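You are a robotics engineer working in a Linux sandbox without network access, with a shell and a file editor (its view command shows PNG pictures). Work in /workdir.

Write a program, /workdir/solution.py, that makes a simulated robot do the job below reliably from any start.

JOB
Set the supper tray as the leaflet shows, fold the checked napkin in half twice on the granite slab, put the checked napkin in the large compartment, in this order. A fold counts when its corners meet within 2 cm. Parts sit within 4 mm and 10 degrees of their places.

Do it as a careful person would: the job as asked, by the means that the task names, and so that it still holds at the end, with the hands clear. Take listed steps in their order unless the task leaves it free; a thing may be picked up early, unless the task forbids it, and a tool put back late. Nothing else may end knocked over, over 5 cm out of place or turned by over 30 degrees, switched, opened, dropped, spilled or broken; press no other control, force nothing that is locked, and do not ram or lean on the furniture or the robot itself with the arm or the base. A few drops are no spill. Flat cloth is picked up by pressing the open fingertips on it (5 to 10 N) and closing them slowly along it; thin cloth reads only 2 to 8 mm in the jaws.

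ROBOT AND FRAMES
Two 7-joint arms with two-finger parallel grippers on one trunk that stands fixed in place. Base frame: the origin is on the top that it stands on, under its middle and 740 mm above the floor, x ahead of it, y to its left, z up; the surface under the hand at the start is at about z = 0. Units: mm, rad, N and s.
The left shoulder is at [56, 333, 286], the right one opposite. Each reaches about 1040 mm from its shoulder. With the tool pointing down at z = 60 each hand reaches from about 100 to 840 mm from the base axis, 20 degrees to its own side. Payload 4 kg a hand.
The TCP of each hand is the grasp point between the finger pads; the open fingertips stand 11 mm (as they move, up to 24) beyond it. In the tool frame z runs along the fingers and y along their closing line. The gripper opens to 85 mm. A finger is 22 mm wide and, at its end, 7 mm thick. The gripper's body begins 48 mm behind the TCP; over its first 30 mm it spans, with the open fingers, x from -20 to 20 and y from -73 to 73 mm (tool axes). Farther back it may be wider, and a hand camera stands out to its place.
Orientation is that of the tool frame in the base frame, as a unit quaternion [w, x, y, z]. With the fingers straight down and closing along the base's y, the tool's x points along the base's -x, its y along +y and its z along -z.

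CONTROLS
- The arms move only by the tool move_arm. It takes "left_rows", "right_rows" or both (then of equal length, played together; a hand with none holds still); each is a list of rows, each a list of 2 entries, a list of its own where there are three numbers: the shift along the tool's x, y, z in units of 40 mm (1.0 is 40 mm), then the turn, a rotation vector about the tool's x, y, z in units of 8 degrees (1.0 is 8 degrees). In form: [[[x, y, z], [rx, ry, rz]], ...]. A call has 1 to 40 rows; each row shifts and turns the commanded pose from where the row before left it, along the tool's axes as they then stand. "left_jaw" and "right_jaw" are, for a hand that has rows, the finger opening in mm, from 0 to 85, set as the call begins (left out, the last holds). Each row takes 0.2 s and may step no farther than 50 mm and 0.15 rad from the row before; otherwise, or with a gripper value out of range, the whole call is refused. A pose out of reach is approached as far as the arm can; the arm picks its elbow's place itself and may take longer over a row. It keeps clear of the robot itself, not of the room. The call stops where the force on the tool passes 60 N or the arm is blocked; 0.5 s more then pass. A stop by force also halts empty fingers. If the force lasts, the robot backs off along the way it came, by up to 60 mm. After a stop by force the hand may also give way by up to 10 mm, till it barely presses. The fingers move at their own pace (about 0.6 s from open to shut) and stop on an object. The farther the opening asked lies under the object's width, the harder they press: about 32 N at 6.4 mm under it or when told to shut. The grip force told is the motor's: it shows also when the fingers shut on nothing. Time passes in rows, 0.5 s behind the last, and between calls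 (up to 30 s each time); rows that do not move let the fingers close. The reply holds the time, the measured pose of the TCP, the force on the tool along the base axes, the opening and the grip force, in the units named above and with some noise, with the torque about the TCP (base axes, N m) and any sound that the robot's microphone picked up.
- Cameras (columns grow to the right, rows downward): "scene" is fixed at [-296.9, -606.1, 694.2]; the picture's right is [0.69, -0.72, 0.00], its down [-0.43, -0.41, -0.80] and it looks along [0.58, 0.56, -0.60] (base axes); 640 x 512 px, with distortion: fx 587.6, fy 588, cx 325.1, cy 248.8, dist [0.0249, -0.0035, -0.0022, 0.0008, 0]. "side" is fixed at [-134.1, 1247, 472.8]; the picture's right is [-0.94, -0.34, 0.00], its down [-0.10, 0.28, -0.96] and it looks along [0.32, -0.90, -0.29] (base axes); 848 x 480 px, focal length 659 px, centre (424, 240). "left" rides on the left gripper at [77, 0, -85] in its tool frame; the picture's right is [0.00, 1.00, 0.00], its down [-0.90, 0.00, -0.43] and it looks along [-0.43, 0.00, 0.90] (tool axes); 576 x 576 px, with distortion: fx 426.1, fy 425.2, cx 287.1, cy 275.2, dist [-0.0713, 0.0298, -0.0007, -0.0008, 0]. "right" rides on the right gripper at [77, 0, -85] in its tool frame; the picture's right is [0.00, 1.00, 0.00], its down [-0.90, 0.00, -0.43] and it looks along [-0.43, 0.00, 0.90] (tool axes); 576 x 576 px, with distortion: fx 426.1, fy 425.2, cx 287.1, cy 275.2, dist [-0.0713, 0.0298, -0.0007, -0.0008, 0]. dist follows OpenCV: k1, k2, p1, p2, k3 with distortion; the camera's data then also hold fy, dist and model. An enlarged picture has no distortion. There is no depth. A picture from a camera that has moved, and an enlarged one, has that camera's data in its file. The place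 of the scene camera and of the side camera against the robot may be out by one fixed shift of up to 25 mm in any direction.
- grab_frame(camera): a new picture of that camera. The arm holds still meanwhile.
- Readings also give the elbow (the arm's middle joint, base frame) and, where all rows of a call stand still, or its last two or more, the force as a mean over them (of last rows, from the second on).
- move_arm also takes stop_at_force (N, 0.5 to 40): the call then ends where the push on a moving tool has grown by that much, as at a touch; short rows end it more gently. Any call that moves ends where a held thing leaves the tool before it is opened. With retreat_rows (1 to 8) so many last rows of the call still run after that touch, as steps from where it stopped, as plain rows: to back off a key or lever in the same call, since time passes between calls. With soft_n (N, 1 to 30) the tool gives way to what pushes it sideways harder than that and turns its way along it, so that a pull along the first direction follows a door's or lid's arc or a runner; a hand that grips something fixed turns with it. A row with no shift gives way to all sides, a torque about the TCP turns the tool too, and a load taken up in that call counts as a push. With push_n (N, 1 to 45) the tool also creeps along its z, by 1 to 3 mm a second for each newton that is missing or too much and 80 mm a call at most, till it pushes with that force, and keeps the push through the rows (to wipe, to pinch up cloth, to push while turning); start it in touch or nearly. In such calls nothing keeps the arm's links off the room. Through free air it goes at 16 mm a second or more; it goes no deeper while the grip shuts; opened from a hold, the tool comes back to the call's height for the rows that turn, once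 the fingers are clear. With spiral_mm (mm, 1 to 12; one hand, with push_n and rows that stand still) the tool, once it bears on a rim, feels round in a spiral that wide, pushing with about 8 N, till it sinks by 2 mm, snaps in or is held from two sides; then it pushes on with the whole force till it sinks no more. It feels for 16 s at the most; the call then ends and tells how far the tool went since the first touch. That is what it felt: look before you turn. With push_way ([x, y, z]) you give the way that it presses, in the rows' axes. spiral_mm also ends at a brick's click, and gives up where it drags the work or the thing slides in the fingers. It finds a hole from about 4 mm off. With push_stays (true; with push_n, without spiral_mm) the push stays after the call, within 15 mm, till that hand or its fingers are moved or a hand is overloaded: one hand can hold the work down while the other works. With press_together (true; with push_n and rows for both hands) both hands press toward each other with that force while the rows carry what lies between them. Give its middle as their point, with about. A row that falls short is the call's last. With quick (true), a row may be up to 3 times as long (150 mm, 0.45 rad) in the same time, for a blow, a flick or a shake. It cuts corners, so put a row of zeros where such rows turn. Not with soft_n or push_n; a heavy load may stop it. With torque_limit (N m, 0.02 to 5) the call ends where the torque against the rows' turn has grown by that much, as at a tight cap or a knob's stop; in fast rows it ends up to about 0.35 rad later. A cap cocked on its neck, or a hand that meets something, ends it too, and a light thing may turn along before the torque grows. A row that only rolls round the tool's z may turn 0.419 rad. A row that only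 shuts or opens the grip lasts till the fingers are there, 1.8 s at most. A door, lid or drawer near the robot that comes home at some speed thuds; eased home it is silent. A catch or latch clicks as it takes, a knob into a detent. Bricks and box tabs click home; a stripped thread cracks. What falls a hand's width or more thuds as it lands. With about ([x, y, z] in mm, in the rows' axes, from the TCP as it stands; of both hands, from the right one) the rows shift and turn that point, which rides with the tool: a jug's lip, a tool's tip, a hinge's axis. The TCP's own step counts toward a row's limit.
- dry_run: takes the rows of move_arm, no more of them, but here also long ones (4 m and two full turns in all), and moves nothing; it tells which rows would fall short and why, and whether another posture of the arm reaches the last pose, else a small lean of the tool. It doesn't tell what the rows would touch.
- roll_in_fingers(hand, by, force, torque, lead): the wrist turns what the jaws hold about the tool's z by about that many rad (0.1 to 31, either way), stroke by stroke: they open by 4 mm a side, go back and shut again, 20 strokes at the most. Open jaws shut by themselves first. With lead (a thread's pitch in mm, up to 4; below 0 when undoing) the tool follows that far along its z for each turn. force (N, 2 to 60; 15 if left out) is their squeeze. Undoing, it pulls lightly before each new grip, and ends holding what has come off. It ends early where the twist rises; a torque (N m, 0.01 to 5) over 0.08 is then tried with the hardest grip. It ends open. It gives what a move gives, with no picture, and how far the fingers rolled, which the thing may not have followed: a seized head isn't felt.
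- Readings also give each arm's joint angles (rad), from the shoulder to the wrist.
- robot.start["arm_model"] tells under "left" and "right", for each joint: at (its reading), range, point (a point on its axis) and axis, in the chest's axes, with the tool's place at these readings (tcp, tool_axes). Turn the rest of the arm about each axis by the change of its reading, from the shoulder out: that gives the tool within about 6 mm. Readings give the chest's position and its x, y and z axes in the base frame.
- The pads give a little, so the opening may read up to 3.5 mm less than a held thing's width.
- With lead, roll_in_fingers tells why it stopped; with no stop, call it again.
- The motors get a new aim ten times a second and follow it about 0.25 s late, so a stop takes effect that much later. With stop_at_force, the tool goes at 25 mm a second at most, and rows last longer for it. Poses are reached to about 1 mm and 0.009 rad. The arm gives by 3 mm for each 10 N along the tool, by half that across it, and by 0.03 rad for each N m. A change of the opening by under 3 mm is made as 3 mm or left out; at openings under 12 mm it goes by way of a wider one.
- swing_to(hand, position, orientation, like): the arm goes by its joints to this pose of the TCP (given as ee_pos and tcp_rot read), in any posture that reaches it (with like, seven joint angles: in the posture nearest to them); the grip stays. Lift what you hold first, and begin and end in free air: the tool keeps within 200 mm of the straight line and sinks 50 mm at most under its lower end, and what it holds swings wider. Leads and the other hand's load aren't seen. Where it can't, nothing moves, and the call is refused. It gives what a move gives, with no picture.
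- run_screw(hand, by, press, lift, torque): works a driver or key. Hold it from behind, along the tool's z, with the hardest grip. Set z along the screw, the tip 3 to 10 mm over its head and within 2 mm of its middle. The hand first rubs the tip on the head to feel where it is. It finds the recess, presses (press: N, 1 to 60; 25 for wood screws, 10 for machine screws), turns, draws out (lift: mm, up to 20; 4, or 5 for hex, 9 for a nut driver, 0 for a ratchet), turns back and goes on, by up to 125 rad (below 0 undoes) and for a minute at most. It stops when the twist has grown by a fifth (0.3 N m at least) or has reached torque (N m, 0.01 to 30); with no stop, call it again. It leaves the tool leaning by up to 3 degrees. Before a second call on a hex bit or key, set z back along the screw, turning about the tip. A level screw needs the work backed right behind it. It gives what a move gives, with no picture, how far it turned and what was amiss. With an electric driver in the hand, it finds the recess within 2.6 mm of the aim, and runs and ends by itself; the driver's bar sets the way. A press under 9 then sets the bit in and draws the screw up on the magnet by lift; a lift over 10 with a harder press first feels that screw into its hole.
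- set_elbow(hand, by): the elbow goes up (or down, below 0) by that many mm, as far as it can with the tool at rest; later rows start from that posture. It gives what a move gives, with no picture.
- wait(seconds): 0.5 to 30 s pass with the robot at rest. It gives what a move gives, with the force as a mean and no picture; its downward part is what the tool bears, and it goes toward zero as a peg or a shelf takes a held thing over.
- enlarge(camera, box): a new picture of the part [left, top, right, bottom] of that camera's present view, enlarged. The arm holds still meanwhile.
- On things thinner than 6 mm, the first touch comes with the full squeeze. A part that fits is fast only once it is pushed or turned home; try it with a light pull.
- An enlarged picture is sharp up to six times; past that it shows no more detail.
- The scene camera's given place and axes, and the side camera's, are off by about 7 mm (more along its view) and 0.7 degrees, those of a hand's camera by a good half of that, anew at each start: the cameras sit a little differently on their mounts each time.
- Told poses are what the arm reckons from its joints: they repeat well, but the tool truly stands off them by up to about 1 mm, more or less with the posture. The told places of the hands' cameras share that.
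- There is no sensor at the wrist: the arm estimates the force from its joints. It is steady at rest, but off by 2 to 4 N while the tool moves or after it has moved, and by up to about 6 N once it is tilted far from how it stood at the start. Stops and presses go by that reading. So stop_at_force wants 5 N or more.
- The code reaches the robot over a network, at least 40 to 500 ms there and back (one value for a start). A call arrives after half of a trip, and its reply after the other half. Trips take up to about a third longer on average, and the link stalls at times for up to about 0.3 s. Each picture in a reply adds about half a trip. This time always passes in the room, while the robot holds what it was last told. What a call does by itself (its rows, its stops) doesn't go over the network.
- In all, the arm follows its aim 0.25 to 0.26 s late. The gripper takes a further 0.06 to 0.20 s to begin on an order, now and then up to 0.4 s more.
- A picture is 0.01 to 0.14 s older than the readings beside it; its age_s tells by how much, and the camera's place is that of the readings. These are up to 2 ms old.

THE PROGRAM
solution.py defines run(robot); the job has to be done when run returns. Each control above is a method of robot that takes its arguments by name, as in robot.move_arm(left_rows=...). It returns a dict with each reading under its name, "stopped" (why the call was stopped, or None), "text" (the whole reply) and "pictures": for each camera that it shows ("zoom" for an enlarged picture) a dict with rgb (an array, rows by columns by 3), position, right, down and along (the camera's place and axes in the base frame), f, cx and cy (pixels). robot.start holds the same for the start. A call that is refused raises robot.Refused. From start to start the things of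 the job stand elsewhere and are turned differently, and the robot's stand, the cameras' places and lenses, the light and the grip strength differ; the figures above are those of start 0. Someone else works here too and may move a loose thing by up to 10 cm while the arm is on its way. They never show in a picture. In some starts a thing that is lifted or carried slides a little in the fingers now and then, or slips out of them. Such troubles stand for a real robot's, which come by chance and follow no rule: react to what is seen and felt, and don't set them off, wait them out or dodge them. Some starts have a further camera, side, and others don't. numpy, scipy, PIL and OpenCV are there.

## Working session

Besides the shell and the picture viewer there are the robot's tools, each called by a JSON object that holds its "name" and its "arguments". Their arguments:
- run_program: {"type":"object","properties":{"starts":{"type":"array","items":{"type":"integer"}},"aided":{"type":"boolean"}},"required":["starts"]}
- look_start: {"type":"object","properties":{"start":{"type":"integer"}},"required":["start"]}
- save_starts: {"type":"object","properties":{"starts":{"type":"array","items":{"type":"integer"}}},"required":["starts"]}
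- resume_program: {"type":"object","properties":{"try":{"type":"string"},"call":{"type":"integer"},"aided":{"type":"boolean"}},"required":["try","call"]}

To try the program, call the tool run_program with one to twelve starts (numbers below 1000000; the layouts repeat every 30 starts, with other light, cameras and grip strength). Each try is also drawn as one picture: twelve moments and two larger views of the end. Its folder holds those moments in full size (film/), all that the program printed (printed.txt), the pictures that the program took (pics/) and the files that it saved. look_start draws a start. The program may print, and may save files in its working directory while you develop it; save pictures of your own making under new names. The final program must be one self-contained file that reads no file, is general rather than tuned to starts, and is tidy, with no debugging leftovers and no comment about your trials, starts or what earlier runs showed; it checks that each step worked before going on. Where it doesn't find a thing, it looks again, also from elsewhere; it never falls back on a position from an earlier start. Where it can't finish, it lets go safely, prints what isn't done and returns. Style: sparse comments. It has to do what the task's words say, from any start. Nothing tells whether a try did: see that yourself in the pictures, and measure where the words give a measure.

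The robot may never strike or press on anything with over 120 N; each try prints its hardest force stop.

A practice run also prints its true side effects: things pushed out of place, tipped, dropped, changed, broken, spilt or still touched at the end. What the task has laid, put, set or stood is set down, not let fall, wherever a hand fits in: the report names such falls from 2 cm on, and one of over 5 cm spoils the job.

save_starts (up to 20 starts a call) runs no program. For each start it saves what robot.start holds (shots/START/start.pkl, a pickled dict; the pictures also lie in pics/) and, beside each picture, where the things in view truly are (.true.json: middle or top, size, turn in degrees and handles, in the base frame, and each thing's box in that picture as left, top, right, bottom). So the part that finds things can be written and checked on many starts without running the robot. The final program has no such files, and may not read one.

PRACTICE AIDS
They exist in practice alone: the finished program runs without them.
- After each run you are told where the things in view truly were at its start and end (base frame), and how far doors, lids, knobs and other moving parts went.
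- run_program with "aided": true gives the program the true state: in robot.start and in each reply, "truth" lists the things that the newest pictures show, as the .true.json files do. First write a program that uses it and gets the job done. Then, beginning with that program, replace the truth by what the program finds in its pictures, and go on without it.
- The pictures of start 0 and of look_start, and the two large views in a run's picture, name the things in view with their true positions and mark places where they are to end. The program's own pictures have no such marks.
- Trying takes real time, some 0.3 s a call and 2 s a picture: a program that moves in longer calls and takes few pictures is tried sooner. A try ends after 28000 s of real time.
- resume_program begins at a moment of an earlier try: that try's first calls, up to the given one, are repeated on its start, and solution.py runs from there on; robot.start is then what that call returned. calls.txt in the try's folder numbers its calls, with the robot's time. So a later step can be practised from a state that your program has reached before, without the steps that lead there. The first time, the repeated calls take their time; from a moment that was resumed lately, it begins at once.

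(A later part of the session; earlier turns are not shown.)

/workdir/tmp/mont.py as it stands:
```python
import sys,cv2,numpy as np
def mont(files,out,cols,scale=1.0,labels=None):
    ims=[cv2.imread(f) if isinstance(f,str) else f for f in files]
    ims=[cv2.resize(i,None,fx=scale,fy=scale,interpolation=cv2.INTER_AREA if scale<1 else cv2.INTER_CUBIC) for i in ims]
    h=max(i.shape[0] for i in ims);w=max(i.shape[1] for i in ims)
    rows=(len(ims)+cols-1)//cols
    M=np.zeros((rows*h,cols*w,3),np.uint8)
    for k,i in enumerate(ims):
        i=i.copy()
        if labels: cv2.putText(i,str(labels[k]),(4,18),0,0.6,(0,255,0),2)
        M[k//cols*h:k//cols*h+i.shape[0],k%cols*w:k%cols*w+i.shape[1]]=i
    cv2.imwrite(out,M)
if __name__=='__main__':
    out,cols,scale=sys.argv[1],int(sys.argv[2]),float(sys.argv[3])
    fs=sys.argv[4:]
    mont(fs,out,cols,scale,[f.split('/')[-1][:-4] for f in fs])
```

View /workdir/runs/003_start0/film.png

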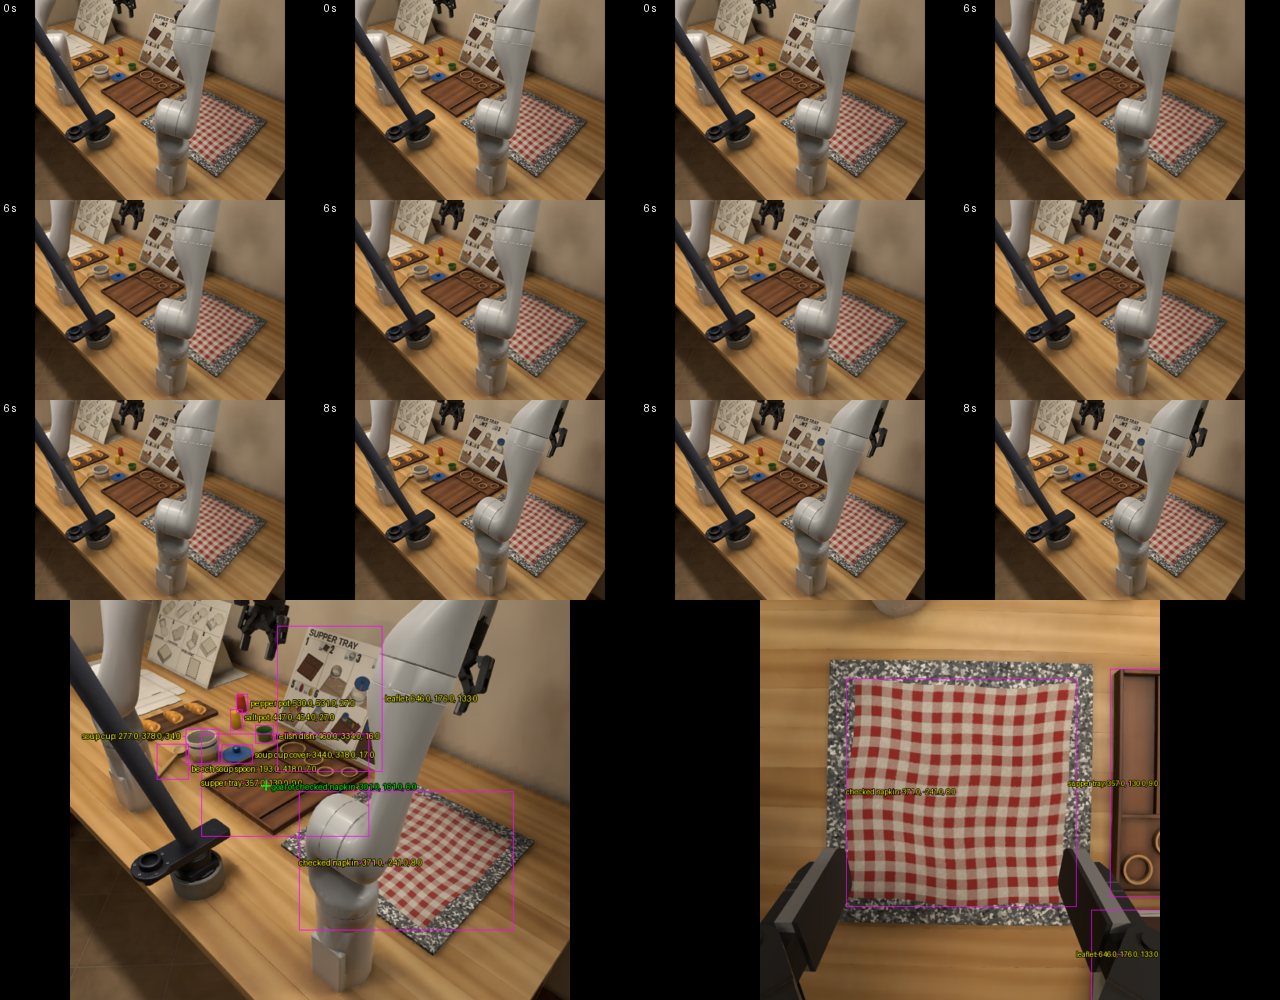

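```bash
cd /workdir; python3 -c "
import sys; sys.path.insert(0,'tmp')
from mont import mont
import cv2
P='runs/003_start0/pics/'
mont([cv2.imread(P+f+'.png')[::-1,::-1] for f in ['002_left','006_zoom','005_zoom','008_left','004_zoom','003_zoom']],'tmp/m1.png',3,1.1)
"
```

```text
(no output)
```

View /workdir/tmp/m1.png

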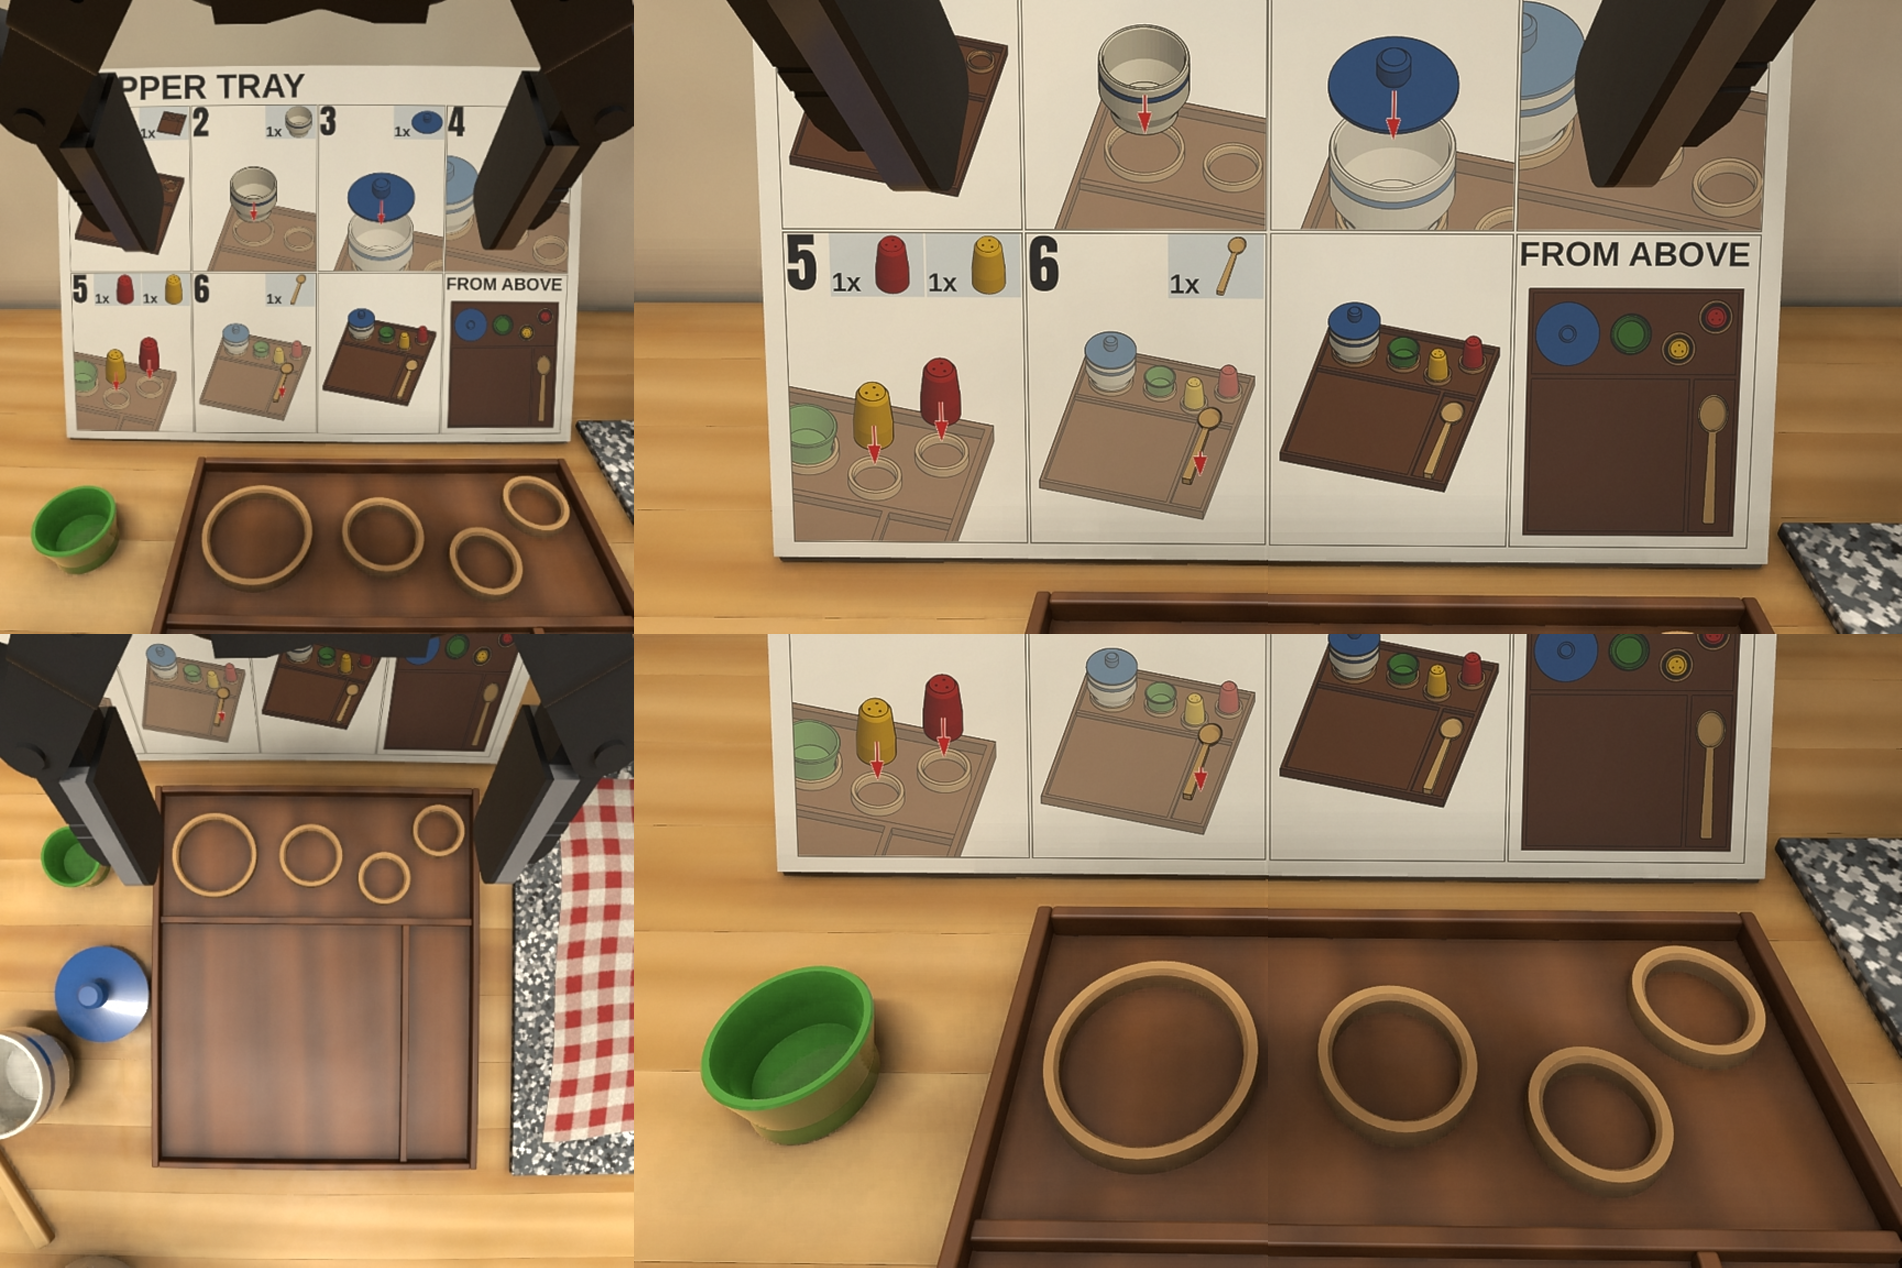

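```bash
cd /workdir; mkdir -p dev; cat > dev/xlib.py <<'E'
import time, os, pickle
import numpy as np, cv2
from scipy.spatial.transform import Rotation as Rot
np.set_printoptions(precision=1, suppress=True, linewidth=200)

def quat_to_mat(q):
    return Rot.from_quat([q[1], q[2], q[3], q[0]]).as_matrix()
DOWN = np.diag([-1.0, 1.0, -1.0])
def down(yaw=0, pitch=0, roll=0):
    return Rot.from_euler('ZYX', [yaw, -pitch, roll], degrees=True).as_matrix() @ DOWN

class B:
    def __init__(s, robot):
        s.r = robot; s.last = dict(robot.start); s.n = 0; s.log = []
    def upd(s, r, tag):
        s.last.update({k: v for k, v in r.items() if k != 'pictures'})
        return r
    def pose(s, h):
        return np.array(s.last[h+'_ee_pos']), quat_to_mat(s.last[h+'_tcp_rot'])
    def rows(s, h, way, step=40):
        p0, R0 = s.pose(h); rows = []
        for p1, R1 in way:
            p1 = np.array(p1, float)
            rv = Rot.from_matrix(R0.T @ R1).as_rotvec()
            n = int(max(1, np.ceil(np.linalg.norm(p1-p0)/step), np.ceil(np.linalg.norm(rv)/0.14)))
            R = R0
            for i in range(n):
                rows.append([list(R.T @ (p1-p0)/n/40), list(np.degrees(rv)/n/8)])
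                R = R @ Rot.from_rotvec(rv/n).as_matrix()
            p0, R0 = p1, R1
        return rows
    def raw(s, h, rows, tag='', jaw=None, **k):
        t = time.time()
        if jaw is not None: k[h+'_jaw'] = jaw
        r = s.upd(s.r.move_arm(**{h+'_rows': rows}, **k), tag)
        known = ('_ee_pos','_tcp_rot','_ft_force','_torque','_finger_gap','_grasp_force','_joint angles','_elbow','chest','time','joints allow')
        extra = [l for l in r['text'].split('\n') if not any(x in l.split(':')[0] for x in known)]
        print(tag, h, k, '->', r[h+'_ee_pos'], 'F', r[h+'_ft_force'], 'gap', r[h+'_finger_gap'], r[h+'_grasp_force'], 'q', r[h+'_joint angles'], r['stopped'], extra, 'real %.1f' % (time.time()-t), 'sim', r['time'])
        return r
    def path(s, h, way, step=40, **k):
        rows = s.rows(h, way, step)
        for i in range(0, len(rows), 40):
            r = s.raw(h, rows[i:i+40], 'go %s' % np.array(way[-1][0], float), **k)
        return r
    def go(s, h, p, R, step=40, **k):
        return s.path(h, [(p, R)], step, **k)
    def still(s, h, n=1, **k):
        return s.raw(h, [[[0, 0, 0], [0, 0, 0]]]*n, 'still', **k)
    def pic(s, cam, box=None):
        r = s.r.grab_frame(camera=cam) if box is None else s.r.enlarge(camera=cam, box=[int(v) for v in box])
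        s.upd(r, 'pic')
        p = r['pictures'][cam if box is None else 'zoom']
        return p
    def truth(s, name):
        for t in s.last.get('truth', []):
            if t['name'] == name: return t
    def zoom_at(s, cam, P, size):
        c = s.r.start['pictures'][cam]
        d = np.array(P, float) - c['position']; z = d @ c['along']
        u, v = c['cx'] + c['f']*(d @ c['right'])/z, c['cy'] + c['f']*(d @ c['down'])/z
        H, W = c['rgb'].shape[:2]; a = size/2*c['f']/z; b = a*H/W
        u = np.clip(u, a, W-a); v = np.clip(v, b, H-b)
        return s.pic(cam, [u-a, v-b, u+a, v+b])
E
cat > dev/x1.py <<'E'
def run(robot):
    b = B(robot); h = 'right'
    nap = b.truth('checked napkin'); C = np.array(nap['own_corners']); print(nap)
    R = down(0)
    # fingertip reach at several openings, on the table
    for jaw in (85, 60, 40, 20, 0):
        b.go(h, [300, -850, 35], R, jaw=jaw)
        b.still(h, 3)
        b.go(h, [300, -850, 0], R, step=2, stop_at_force=6)
        b.still(h, 3)
    b.raw(h, [[[0, 0, -0.5], [0, 0, 0]]])
    b.go(h, [300, -850, 100], R, jaw=40)
    m = (C[1] + C[2])/2
    g = m + [0, 20, 0]
    R = down(0)
    b.go(h, [g[0], g[1], 60], R)
    b.pic(h)
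    b.go(h, [g[0], g[1], 20], R, step=2, stop_at_force=5)
    b.still(h, 3, push_n=7)
    b.pic(h)
    for jaw in (30, 20, 10, 0):
        b.still(h, 2, push_n=7, jaw=jaw)
    b.pic(h)
    b.go(h, [g[0], g[1] + 20, 80], R, step=15)
    b.pic(h); print(b.truth('checked napkin'))
    b.zoom_at('scene', [370, -593, 50], 600)
    e = (C[0] + C[3])/2 - [0, 20, 0]
    b.go(h, [g[0], g[1] + 140, 150], R, step=15)
    b.zoom_at('scene', [370, -593, 50], 600); print(b.truth('checked napkin'))
    b.go(h, [e[0], e[1] - 60, 100], R, step=15)
    b.zoom_at('scene', [370, -593, 50], 600); print(b.truth('checked napkin'))
    b.go(h, [e[0], e[1], 40], R, step=15)
    b.zoom_at('scene', [370, -593, 50], 600); print(b.truth('checked napkin'))
    b.still(h, 3, jaw=40)
    b.go(h, [e[0], e[1], 100], R, step=15)
    b.go(h, [400, -593, 330], down(0, -25), jaw=85)
    b.pic(h); print(b.truth('checked napkin'))
    b.zoom_at('scene', [370, -593, 50], 600)
E
cat dev/xlib.py dev/x1.py > solution.py
```

```text
(no output)
```

{"name": "run_program", "arguments": {"starts": [3], "aided": true}}

```text
start 3: the program ran to its end; ended at 69 s after 46 calls; force stops 0; side effects: none; picture: runs/004_start3/film.png
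truly, at the start (base frame, mm): soup cup middle [98.0, -72.0, 34.0], turned -141.0 degrees; soup cup cover middle [260.0, -11.0, 17.0], turned -125.0 degrees; salt pot middle [429.0, 120.0, 27.0], turned 133.0 degrees; pepper pot middle [475.0, 150.0, 27.0], turned -144.0 degrees; relish dish middle [401.0, -43.0, 16.0], turned -117.0 degrees; beech soup spoon middle [228.0, 78.0, 7.0], turned -80.0 degrees; checked napkin middle [371.0, -594.0, 8.0], its own corners [[209.0, -422.0, 9.0], [202.0, -746.0, 9.0], [525.0, -759.0, 9.0], [532.0, -436.0, 9.0]], 100% lying open; granite slab top [371.0, -593.0, 8.0], turned -91.0 degrees; large compartment top [301.0, -192.0, 6.0], turned -91.0 degrees; leaflet middle [646.0, -178.0, 133.0], turned -91.0 degrees; supper tray middle [357.0, -223.0, 9.0], turned -91.0 degrees; empanada middle [422.0, 271.0, 23.0], turned -88.0 degrees
truly, at the end (base frame, mm): soup cup middle [98.0, -72.0, 34.0], turned -141.0 degrees; soup cup cover middle [260.0, -11.0, 17.0], turned -125.0 degrees; salt pot middle [429.0, 120.0, 27.0], turned 133.0 degrees; pepper pot middle [475.0, 150.0, 27.0], turned -144.0 degrees; relish dish middle [401.0, -43.0, 16.0], turned -117.0 degrees; beech soup spoon middle [228.0, 78.0, 7.0], turned -80.0 degrees; checked napkin middle [368.0, -525.0, 13.0], its own corners [[209.0, -440.0, 9.0], [363.0, -584.0, 22.0], [358.0, -552.0, 11.0], [531.0, -461.0, 9.0]], 46% lying open; granite slab top [371.0, -593.0, 8.0], turned -91.0 degrees; large compartment top [301.0, -192.0, 6.0], turned -91.0 degrees; leaflet middle [646.0, -178.0, 133.0], turned -91.0 degrees; supper tray middle [357.0, -223.0, 9.0], turned -91.0 degrees; empanada middle [422.0, 271.0, 23.0], turned -88.0 degrees
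], [209.0, -442.0, 9.0]], 'top_z': 75.0, 'own_corners': [[209.0, -442.0, 9.0], [225.0, -765.0, 9.0], [486.0, -778.0, 36.0], [532.0, -464.0, 9.0]], 'lies_open': 0.92}
go [ 363.5 -592.5  150. ] right {} -> [364.7, -592.1, 150.2] F [-0.8, 0.0, 0.7] gap 2.4 4.6 q [-0.206, 0.48, 0.709, 1.904, -0.386, 0.906, -2.037] None [] real 12.9 sim 59.1
{'name': 'checked napkin', 'centre': [366.0, -571.0, 36.0], 'corners': [[244.0, -642.0, 36.0], [508.0, -616.0, 35.0], [532.0, -465.0, 9.0], [209.0, -442.0, 9.0]], 'top_z': 142.0, 'own_corners': [[209.0, -442.0, 9.0], [347.0, -644.0, 9.0], [356.0, -643.0, 38.0], [532.0, -465.0, 9.0]], 'lies_open': 0.59}
go [ 370.5 -509.   100. ] right {} -> [371.4, -509.5, 99.0] F [-1.1, -0.3, -0.8] gap 2.4 5.4 q [-0.044, 0.496, 0.654, 2.11, -0.475, 0.682, -2.124] None [] real 11.9 sim 61.3
{'name': 'checked napkin', 'centre': [367.0, -549.0, 23.0], 'corners': [[236.0, -614.0, 21.0], [513.0, -598.0, 35.0], [532.0, -465.0, 9.0], [209.0, -442.0, 9.0]], 'top_z': 92.0, 'own_corners': [[209.0, -442.0, 9.0], [361.0, -623.0, 13.0], [353.0, -598.0, 21.0], [532.0, -465.0, 9.0]], 'lies_open': 0.53}
go [ 370.5 -449.    40. ] right {} -> [370.8, -448.7, 41.0] F [-0.6, 1.6, 1.1] gap 2.4 5.5 q [0.009, 0.59, 0.511, 2.241, -0.66, 0.459, -2.114] None [] real 12.7 sim 63.4
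{'name': 'checked napkin', 'centre': [368.0, -524.0, 14.0], 'corners': [[216.0, -583.0, 16.0], [526.0, -587.0, 21.0], [531.0, -461.0, 9.0], [208.0, -440.0, 9.0]], 'top_z': 43.0, 'own_corners': [[208.0, -440.0, 9.0], [362.0, -583.0, 22.0], [357.0, -556.0, 12.0], [531.0, -461.0, 9.0]], 'lies_open': 0.46}
still right {'right_jaw': 40} -> [370.6, -448.9, 41.1] F [-0.7, 1.8, 0.4] gap 40.5 0.1 q [0.007, 0.588, 0.511, 2.241, -0.66, 0.459, -2.112] None ['left_mean force: [0.2, 0.11, 0.22]', 'right_mean force: [-0.74, 1.66, 0.47]'] real 9.0 sim 65.2
go [ 370.5 -449.   100. ] right {} -> [370.4, -448.5, 99.7] F [0.4, -0.4, -1.3] gap 40.5 0.1 q [0.129, 0.445, 0.658, 2.196, -0.466, 0.634, -2.276] None [] real 5.9 sim 66.6
go [ 400. -593.  330.] right {'right_jaw': 85} -> [401.1, -592.7, 330.4] F [0.1, 0.1, 1.3] gap 84.8 0.1 q [-0.105, 0.646, 0.826, 1.115, -0.126, 1.845, -2.271] None [] real 3.6 sim 68.7
{'name': 'checked napkin', 'centre': [368.0, -525.0, 13.0], 'corners': [[215.0, -584.0, 14.0], [526.0, -587.0, 21.0], [531.0, -461.0, 9.0], [209.0, -440.0, 9.0]], 'top_z': 43.0, 'own_corners': [[209.0, -440.0, 9.0], [363.0, -584.0, 22.0], [358.0, -552.0, 11.0], [531.0, -461.0, 9.0]], 'lies_open': 0.46}
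```

```bash
cd /workdir; cut -c1-420 runs/004_start3/printed.txt | head -42; cd runs/004_start3/pics; python3 /workdir/tmp/mont.py /workdir/tmp/m1.png 4 0.75 $(ls *.png | grep -v ^000)
```

```text
{'name': 'checked napkin', 'centre': [371.0, -594.0, 8.0], 'corners': [[202.0, -746.0, 9.0], [525.0, -759.0, 9.0], [532.0, -436.0, 9.0], [209.0, -422.0, 9.0]], 'top_z': 11.0, 'own_corners': [[209.0, -422.0, 9.0], [202.0, -746.0, 9.0], [525.0, -759.0, 9.0], [532.0, -436.0, 9.0]], 'lies_open': 1.0}
go [ 300. -850.   35.] right {'right_jaw': 85} -> [302.0, -849.6, 37.0] F [-1.0, 0.1, 0.4] gap 85.3 0.0 q [-0.859, 0.948, 0.531, 1.372, -0.525, 0.962, -1.634] None [] real 5.1 sim 3.8
still right {} -> [300.9, -849.7, 35.5] F [-0.5, 0.2, 0.3] gap 85.3 0.1 q [-0.86, 0.949, 0.531, 1.374, -0.525, 0.96, -1.63] None ['left_mean force: [0.04, 0.09, -0.02]', 'right_mean force: [-1.11, 0.39, 0.23]'] real 2.6 sim 5.7
go [ 300. -850.    0.] right {'stop_at_force': 6} -> [300.4, -849.8, 10.6] F [-0.4, 0.9, 0.2] gap 85.3 0.3 q [-0.869, 0.988, 0.515, 1.382, -0.546, 0.915, -1.616] stopped in row 16 (right hand): the force on the tool changed by as much as was asked; the commanded pose now lies on the row's line, as far along as the tool got ["stopped in row 16 (right hand): the force on the tool changed by as much as was asked; the co
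still right {} -> [300.4, -849.9, 10.6] F [-0.4, 0.8, 0.4] gap 85.3 0.6 q [-0.869, 0.988, 0.515, 1.382, -0.546, 0.915, -1.616] None ['left_mean force: [0.06, 0.12, -0.02]', 'right_mean force: [-0.34, 0.83, 0.53]'] real 2.0 sim 10.7
go [ 300. -850.   35.] right {'right_jaw': 60} -> [300.4, -849.6, 35.3] F [-1.5, -1.3, 0.2] gap 60.5 0.0 q [-0.859, 0.949, 0.532, 1.375, -0.529, 0.958, -1.628] None [] real 2.1 sim 12.0
still right {} -> [300.3, -849.6, 35.2] F [-1.4, -1.3, 0.3] gap 60.5 0.0 q [-0.86, 0.951, 0.532, 1.375, -0.529, 0.958, -1.628] None ['left_mean force: [0.05, 0.14, -0.03]', 'right_mean force: [-1.39, -1.36, 0.31]'] real 3.3 sim 13.2
go [ 300. -850.    0.] right {'stop_at_force': 6} -> [300.2, -849.4, 18.5] F [0.8, 1.1, 0.7] gap 60.5 0.2 q [-0.864, 0.976, 0.522, 1.381, -0.541, 0.929, -1.62] stopped in row 11 (right hand): the force on the tool changed by as much as was asked; the commanded pose now lies on the row's line, as far along as the tool got ["stopped in row 11 (right hand): the force on the tool changed by as much as was asked; the comm
still right {} -> [300.3, -849.6, 18.5] F [0.9, 0.9, 0.4] gap 60.5 0.0 q [-0.864, 0.976, 0.522, 1.381, -0.543, 0.929, -1.62] None ['left_mean force: [0.08, 0.12, -0.02]', 'right_mean force: [0.94, 1.0, 0.45]'] real 1.9 sim 17.3
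go [ 300. -850.   35.] right {'right_jaw': 40} -> [300.2, -850.5, 34.8] F [0.2, -1.4, -0.8] gap 40.5 0.0 q [-0.86, 0.953, 0.534, 1.372, -0.531, 0.962, -1.627] None [] real 2.6 sim 18.7
still right {} -> [300.2, -850.4, 34.8] F [0.2, -1.5, -0.8] gap 40.5 0.0 q [-0.86, 0.953, 0.534, 1.372, -0.531, 0.962, -1.627] None ['left_mean force: [0.1, 0.13, -0.03]', 'right_mean force: [0.26, -1.5, -0.85]'] real 2.0 sim 19.9
go [ 300. -850.    0.] right {'stop_at_force': 6} -> [299.9, -850.1, 21.9] F [-0.4, 0.0, 1.1] gap 40.5 0.0 q [-0.864, 0.972, 0.527, 1.377, -0.539, 0.937, -1.62] stopped in row 9 (right hand): the force on the tool changed by as much as was asked; the commanded pose now lies on the row's line, as far along as the tool got ["stopped in row 9 (right hand): the force on the tool changed by as much as was asked; the comma
still right {} -> [299.9, -850.3, 21.9] F [-0.3, -0.3, 0.7] gap 40.5 0.0 q [-0.864, 0.972, 0.527, 1.377, -0.541, 0.937, -1.62] None ['left_mean force: [0.11, 0.12, -0.03]', 'right_mean force: [-0.32, -0.22, 0.73]'] real 1.7 sim 23.5
go [ 300. -850.   35.] right {'right_jaw': 20} -> [299.8, -849.7, 35.1] F [0.3, 0.2, -0.9] gap 20.5 0.1 q [-0.859, 0.951, 0.536, 1.374, -0.531, 0.96, -1.625] None [] real 2.5 sim 24.9
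still right {} -> [299.8, -849.7, 35.1] F [0.3, 0.3, -0.9] gap 20.5 0.0 q [-0.859, 0.951, 0.536, 1.374, -0.531, 0.96, -1.627] None ['left_mean force: [0.1, 0.13, -0.01]', 'right_mean force: [0.25, 0.21, -0.93]'] real 1.4 sim 26.1
go [ 300. -850.    0.] right {'stop_at_force': 6} -> [299.5, -849.9, 23.9] F [-2.0, -0.7, 1.1] gap 20.0 0.2 q [-0.862, 0.969, 0.529, 1.379, -0.539, 0.941, -1.62] stopped in row 8 (right hand): the force on the tool changed by as much as was asked; the commanded pose now lies on the row's line, as far along as the tool got ["stopped in row 8 (right hand): the force on the tool changed by as much as was asked; the comm
still right {} -> [299.5, -850.0, 23.9] F [-1.8, -1.1, 0.5] gap 20.5 0.0 q [-0.862, 0.969, 0.529, 1.379, -0.541, 0.939, -1.62] None ['left_mean force: [0.09, 0.15, -0.02]', 'right_mean force: [-1.91, -1.09, 0.5]'] real 1.4 sim 29.6
go [ 300. -850.   35.] right {'right_jaw': 0} -> [300.1, -849.8, 35.0] F [1.0, -0.6, -0.1] gap 0.0 22.4 q [-0.859, 0.953, 0.536, 1.374, -0.532, 0.962, -1.625] None [] real 2.9 sim 30.9
still right {} -> [300.1, -849.7, 34.8] F [1.0, -0.5, -0.3] gap 0.0 21.7 q [-0.859, 0.953, 0.536, 1.374, -0.532, 0.962, -1.625] None ['left_mean force: [0.06, 0.14, -0.02]', 'right_mean force: [1.04, -0.49, -0.19]'] real 2.2 sim 32.2
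go [ 300. -850.    0.] right {'stop_at_force': 6} -> [300.4, -849.7, 23.6] F [0.7, 0.5, 0.1] gap 0.0 21.7 q [-0.86, 0.97, 0.531, 1.377, -0.541, 0.942, -1.62] stopped in row 9 (right hand): the force on the tool changed by as much as was asked; the commanded pose now lies on the row's line, as far along as the tool got ["stopped in row 9 (right hand): the force on the tool changed by as much as was asked; the commande
still right {} -> [300.4, -849.9, 23.6] F [0.7, 0.0, -0.4] gap 0.0 22.2 q [-0.862, 0.97, 0.531, 1.377, -0.541, 0.942, -1.62] None ['left_mean force: [0.05, 0.13, 0.0]', 'right_mean force: [0.73, 0.16, -0.36]'] real 1.7 sim 35.8
 right {} -> [300.7, -849.8, 43.8] F [-0.4, -1.3, 0.8] gap 0.0 22.4 q [-0.855, 0.939, 0.543, 1.368, -0.527, 0.979, -1.63] None [] real 1.7 sim 36.6
go [ 300. -850.  100.] right {'right_jaw': 40} -> [300.2, -850.3, 99.8] F [-0.4, 1.1, -1.2] gap 40.0 0.2 q [-0.84, 0.862, 0.579, 1.328, -0.487, 1.091, -1.658] None [] real 1.4 sim 37.6
go [ 363.5 -732.5   60. ] right {} -> [363.1, -732.0, 59.9] F [-2.2, 1.2, -0.3] gap 40.0 0.1 q [-0.579, 0.798, 0.567, 1.644, -0.531, 0.859, -1.777] None [] real 1.4 sim 39.0
go [ 363.5 -732.5   20. ] right {'stop_at_force': 5} -> [363.5, -732.6, 31.4] F [-1.1, 0.3, 1.2] gap 40.0 0.5 q [-0.599, 0.846, 0.539, 1.655, -0.564, 0.801, -1.749] stopped in row 17 (right hand): the force on the tool changed by as much as was asked; the commanded pose now lies on the row's line, as far along as the tool got ["stopped in row 17 (right hand): the force on the tool changed by as much as was asked; the
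still right {'push_n': 7} -> [363.8, -733.2, 31.2] F [-2.4, 0.9, 7.5] gap 40.5 0.4 q [-0.599, 0.846, 0.539, 1.655, -0.565, 0.799, -1.749] None ['left_mean force: [0.14, 0.16, 0.16]', 'right_mean force: [-1.79, 0.85, 5.59]'] real 5.0 sim 44.4
still right {'push_n': 7, 'right_jaw': 30} -> [364.2, -734.0, 32.4] F [-1.1, 1.8, 7.1] gap 30.8 1.7 q [-0.606, 0.841, 0.534, 1.66, -0.572, 0.792, -1.738] None ['left_mean force: [0.14, 0.14, 0.17]', 'right_mean force: [-1.01, 1.71, 7.17]'] real 5.1 sim 46.0
still right {'push_n': 7, 'right_jaw': 20} -> [364.4, -733.7, 33.0] F [-2.8, 0.6, 8.2] gap 18.9 1.3 q [-0.6, 0.843, 0.538, 1.658, -0.569, 0.796, -1.747] None ['left_mean force: [0.18, 0.12, 0.18]', 'right_mean force: [-2.55, 0.24, 7.41]'] real 4.7 sim 47.5
still right {'push_n': 7, 'right_jaw': 10} -> [364.5, -734.3, 33.0] F [-2.5, 1.1, 7.8] gap 10.0 2.0 q [-0.604, 0.843, 0.538, 1.655, -0.571, 0.799, -1.747] None ['left_mean force: [0.18, 0.13, 0.18]', 'right_mean force: [-2.38, 0.97, 7.68]'] real 5.0 sim 48.7
still right {'push_n': 7, 'right_jaw': 0} -> [364.7, -733.7, 32.9] F [0.0, 1.2, 7.9] gap 2.7 7.5 q [-0.604, 0.841, 0.536, 1.66, -0.574, 0.796, -1.742] None ['left_mean force: [0.19, 0.13, 0.22]', 'right_mean force: [-0.08, 1.1, 7.61]'] real 29.2 sim 54.5
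go [ 363.5 -712.5   80. ] right {} -> [362.0, -711.1, 75.4] F [-0.8, -0.6, 1.4] gap 2.4 5.4 q [-0.536, 0.745, 0.588, 1.7, -0.52, 0.859, -1.789] None [] real 7.8 sim 56.1
{'name': 'checked napkin', 'centre': [367.0, -609.0, 15.0], 'corners': [[225.0, -765.0, 9.0], [486.0, -778.0, 36.0], [532.0, -464.0, 9.0], [209.0, -442.0, 9.0]], 'top_z': 75.0, 'own_corners': [[209.0, -442.0, 9.0], [225.0, -765.0, 9.0], [486.0, -778.0, 36.0], [532.0, -464.0, 9.0]], 'lies_open': 0.92}
go [ 363.5 -592.5  150. ] right {} -> [364.7, -592.1, 150.2] F [-0.8, 0.0, 0.7] gap 2.4 4.6 q [-0.206, 0.48, 0.709, 1.904, -0.386, 0.906, -2.037] None [] real 12.9 sim 59.1
{'name': 'checked napkin', 'centre': [366.0, -571.0, 36.0], 'corners': [[244.0, -642.0, 36.0], [508.0, -616.0, 35.0], [532.0, -465.0, 9.0], [209.0, -442.0, 9.0]], 'top_z': 142.0, 'own_corners': [[209.0, -442.0, 9.0], [347.0, -644.0, 9.0], [356.0, -643.0, 38.0], [532.0, -465.0, 9.0]], 'lies_open': 0.59}
go [ 370.5 -509.   100. ] right {} -> [371.4, -509.5, 99.0] F [-1.1, -0.3, -0.8] gap 2.4 5.4 q [-0.044, 0.496, 0.654, 2.11, -0.475, 0.682, -2.124] None [] real 11.9 sim 61.3
{'name': 'checked napkin', 'centre': [367.0, -549.0, 23.0], 'corners': [[236.0, -614.0, 21.0], [513.0, -598.0, 35.0], [532.0, -465.0, 9.0], [209.0, -442.0, 9.0]], 'top_z': 92.0, 'own_corners': [[209.0, -442.0, 9.0], [361.0, -623.0, 13.0], [353.0, -598.0, 21.0], [532.0, -465.0, 9.0]], 'lies_open': 0.53}
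go [ 370.5 -449.    40. ] right {} -> [370.8, -448.7, 41.0] F [-0.6, 1.6, 1.1] gap 2.4 5.5 q [0.009, 0.59, 0.511, 2.241, -0.66, 0.459, -2.114] None [] real 12.7 sim 63.4
{'name': 'checked napkin', 'centre': [368.0, -524.0, 14.0], 'corners': [[216.0, -583.0, 16.0], [526.0, -587.0, 21.0], [531.0, -461.0, 9.0], [208.0, -440.0, 9.0]], 'top_z': 43.0, 'own_corners': [[208.0, -440.0, 9.0], [362.0, -583.0, 22.0], [357.0, -556.0, 12.0], [531.0, -461.0, 9.0]], 'lies_open': 0.46}
still right {'right_jaw': 40} -> [370.6, -448.9, 41.1] F [-0.7, 1.8, 0.4] gap 40.5 0.1 q [0.007, 0.588, 0.511, 2.241, -0.66, 0.459, -2.112] None ['left_mean force: [0.2, 0.11, 0.22]', 'right_mean force: [-0.74, 1.66, 0.47]'] real 9.0 sim 65.2
go [ 370.5 -449.   100. ] right {} -> [370.4, -448.5, 99.7] F [0.4, -0.4, -1.3] gap 40.5 0.1 q [0.129, 0.445, 0.658, 2.196, -0.466, 0.634, -2.276] None [] real 5.9 sim 66.6
go [ 400. -593.  330.] right {'right_jaw': 85} -> [401.1, -592.7, 330.4] F [0.1, 0.1, 1.3] gap 84.8 0.1 q [-0.105, 0.646, 0.826, 1.115, -0.126, 1.845, -2.271] None [] real 3.6 sim 68.7
{'name': 'checked napkin', 'centre': [368.0, -525.0, 13.0], 'corners': [[215.0, -584.0, 14.0], [526.0, -587.0, 21.0], [531.0, -461.0, 9.0], [209.0, -440.0, 9.0]], 'top_z': 43.0, 'own_corners': [[209.0, -440.0, 9.0], [363.0, -584.0, 22.0], [358.0, -552.0, 11.0], [531.0, -461.0, 9.0]], 'lies_open': 0.46}
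```

View /workdir/tmp/m1.png

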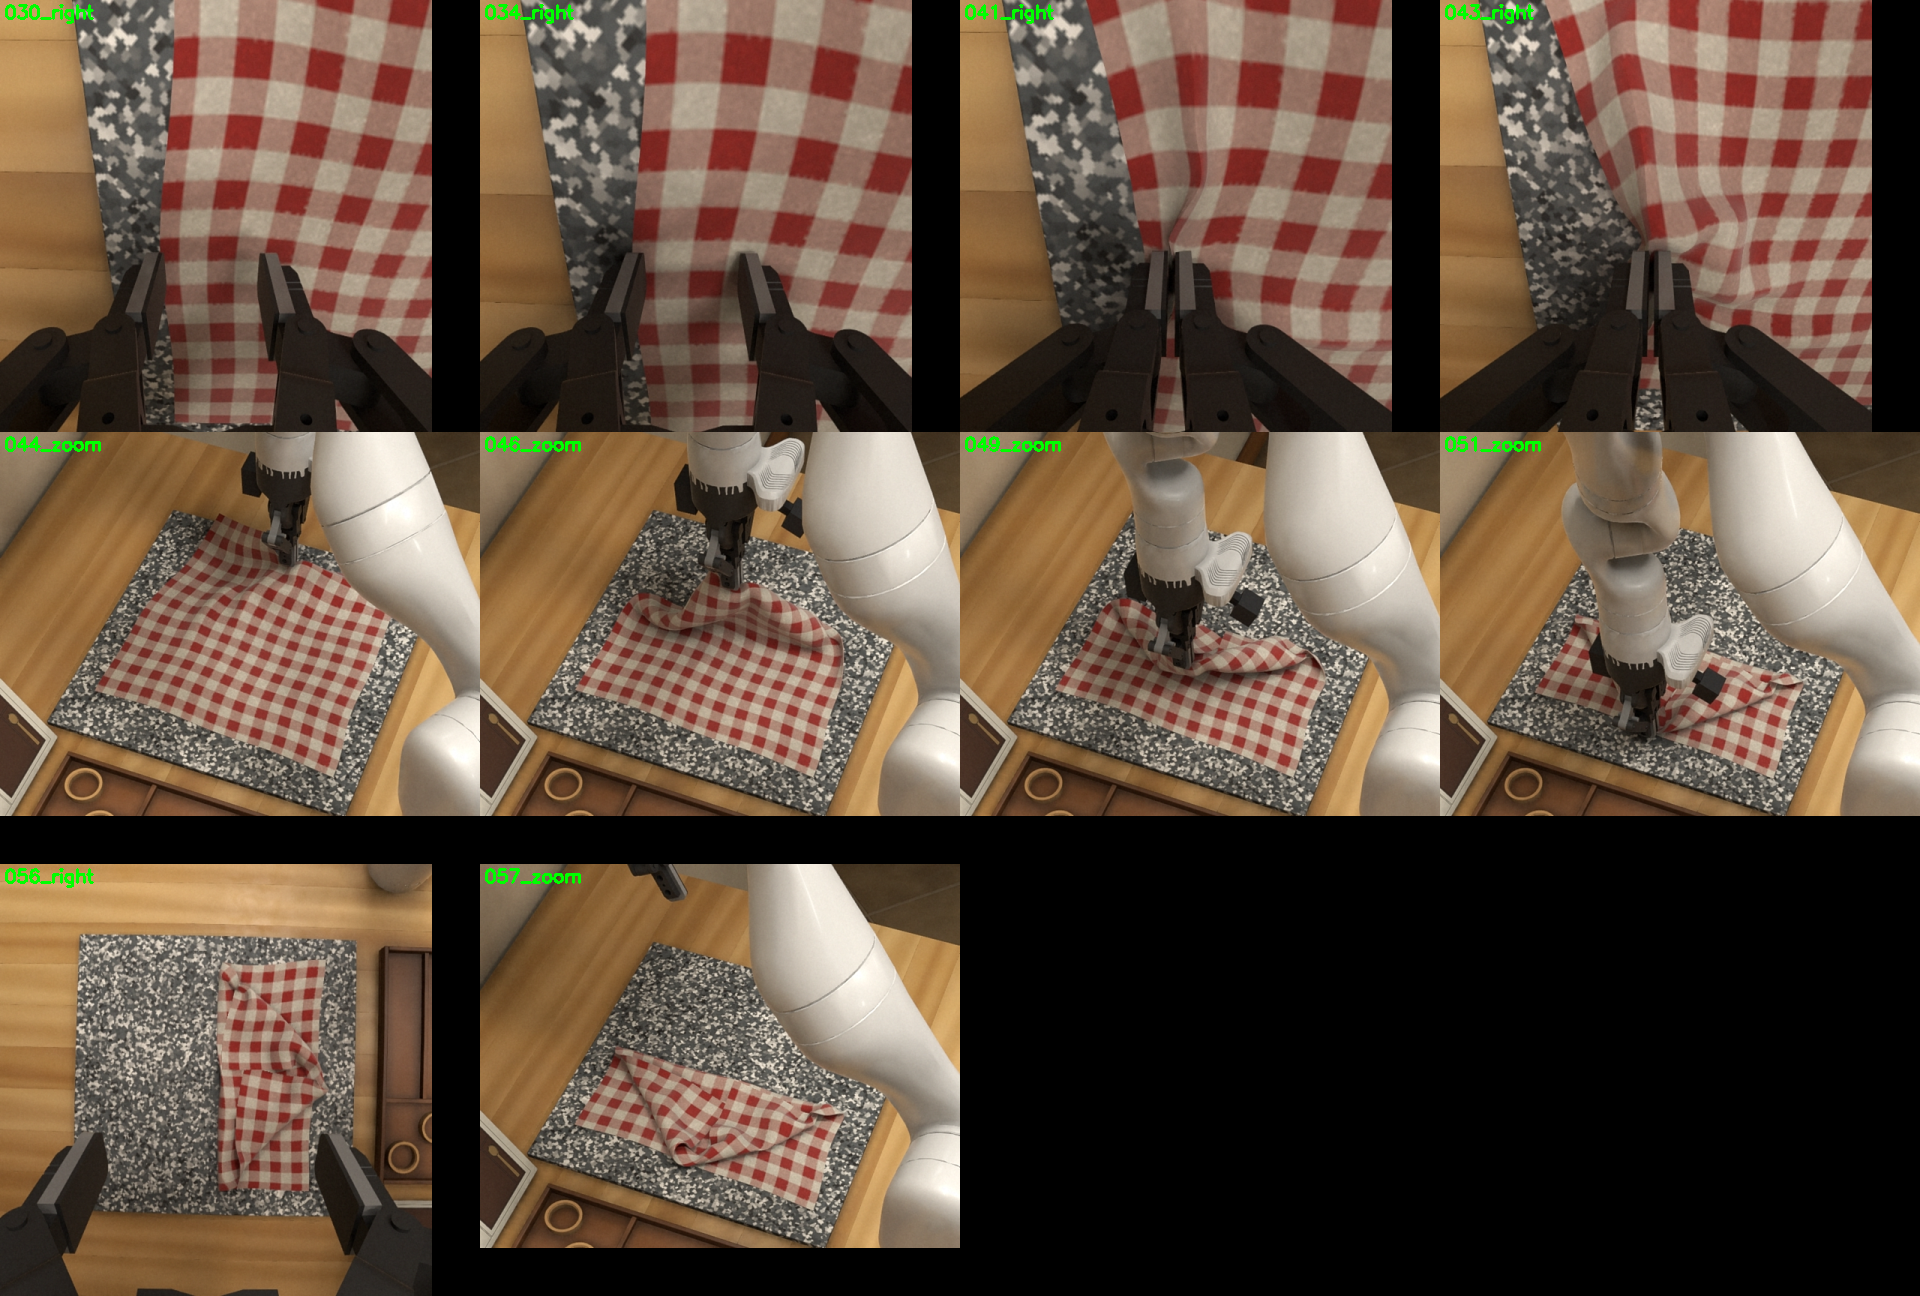

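```bash
cd /workdir; cat >> dev/xlib.py <<'E'

def start_no():
    return int(os.getcwd().split('start')[-1])
def unit(v):
    v = np.array(v, float); return v/np.linalg.norm(v)
def ext(gap):
    return np.interp(gap, [0, 20, 40, 60, 85], [23.7, 23.9, 21.9, 18.5, 10.6])
def tipway(tips, Rs):
    return [(np.array(t, float) - 24*R[:, 2], R) for t, R in zip(tips, Rs)]
def nap(b):
    t = b.truth('checked napkin')
    print('   NAP', t['own_corners'], 'top', t['top_z'], 'open', t['lies_open'], {k: v for k, v in t.items() if k not in ('name','centre','corners','own_corners','top_z','lies_open')})
    return np.array(t['own_corners'])
def pinch(b, h, g, R, jaw=40, force=7, z=9.5):
    g = np.array([g[0], g[1], z])
    b.go(h, g + [0, 0, 40] - ext(jaw)*R[:, 2], R, jaw=jaw)
    b.go(h, g + [0, 0, 2] - ext(jaw)*R[:, 2], R, step=20)
    b.still(h, 2, push_n=force)
    return b.still(h, 2, push_n=force, jaw=0)
def arc(g, e, H, R0, tilt, n=20, zend=20, tilt_pow=1.0, shape=1.0):
    g = np.array([g[0], g[1], 9.5]); e = np.array([e[0], e[1], 9.5])
    d = unit(e-g); ax = np.cross([0, 0, 1], d)
    tips, Rs = [], []
    for i in range(1, n+1):
        s = i/n; u = (1-np.cos(np.pi*s))/2
        tips.append(g + (e-g)*u + [0, 0, H*np.sin(np.pi*s)**shape + (zend-9.5)*s])
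        Rs.append(Rot.from_rotvec(ax*np.radians(tilt)*s**tilt_pow).as_matrix() @ R0)
    return tips, Rs
E
cat > dev/x2.py <<'E'
def run(robot):
    b = B(robot); h = 'right'; s = start_no(); t0 = time.time(); print('T0', t0)
    C = nap(b); NL, NR, FR, FL = C
    ey = unit(FL-FR); ex = unit(FR-NR); mid = C.mean(0)
    view = lambda: (b.zoom_at('scene', mid + [0, 0, 40], 560), nap(b))
    V = {3: (10, 14, 0, 100, 45), 4: (12, 10, 90, 100, 60), 5: (13, 13, -45, 140, 0), 12: (161, 12, 90, 50, 70), 33: (80, 12, 90, 120, 60), 35: (13, 13, 45, 50, 45)}[s]
    ix, iy, yaw, H, tilt = V
    g = FR - ix*ex + iy*ey; e = FL - ix*ex - iy*ey
    R = down(yaw)
    if yaw == 90: R = down(-90)
    pinch(b, h, g, R, jaw=36)
    b.pic(h)
    tips, Rs = arc(g, e, H, R, tilt, zend=25 if yaw != 0 else 35)
    W = tipway(tips, Rs)
    for i in range(0, 20, 5):
        b.path(h, W[i:i+5]); view()
    b.pic(h)
    b.still(h, 2, jaw=25)
    p, R = b.pose(h)
    b.path(h, [(p - 25*R[:, 2], R), (p - 25*R[:, 2] + [0, 0, 80], R)], step=20)
    b.go(h, [mid[0]+20, mid[1], 300], down(0, -25), jaw=85)
    b.pic(h); view()
    print('T1', time.time())
E
cat dev/xlib.py dev/x2.py > solution.py
```

```text
(no output)
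```

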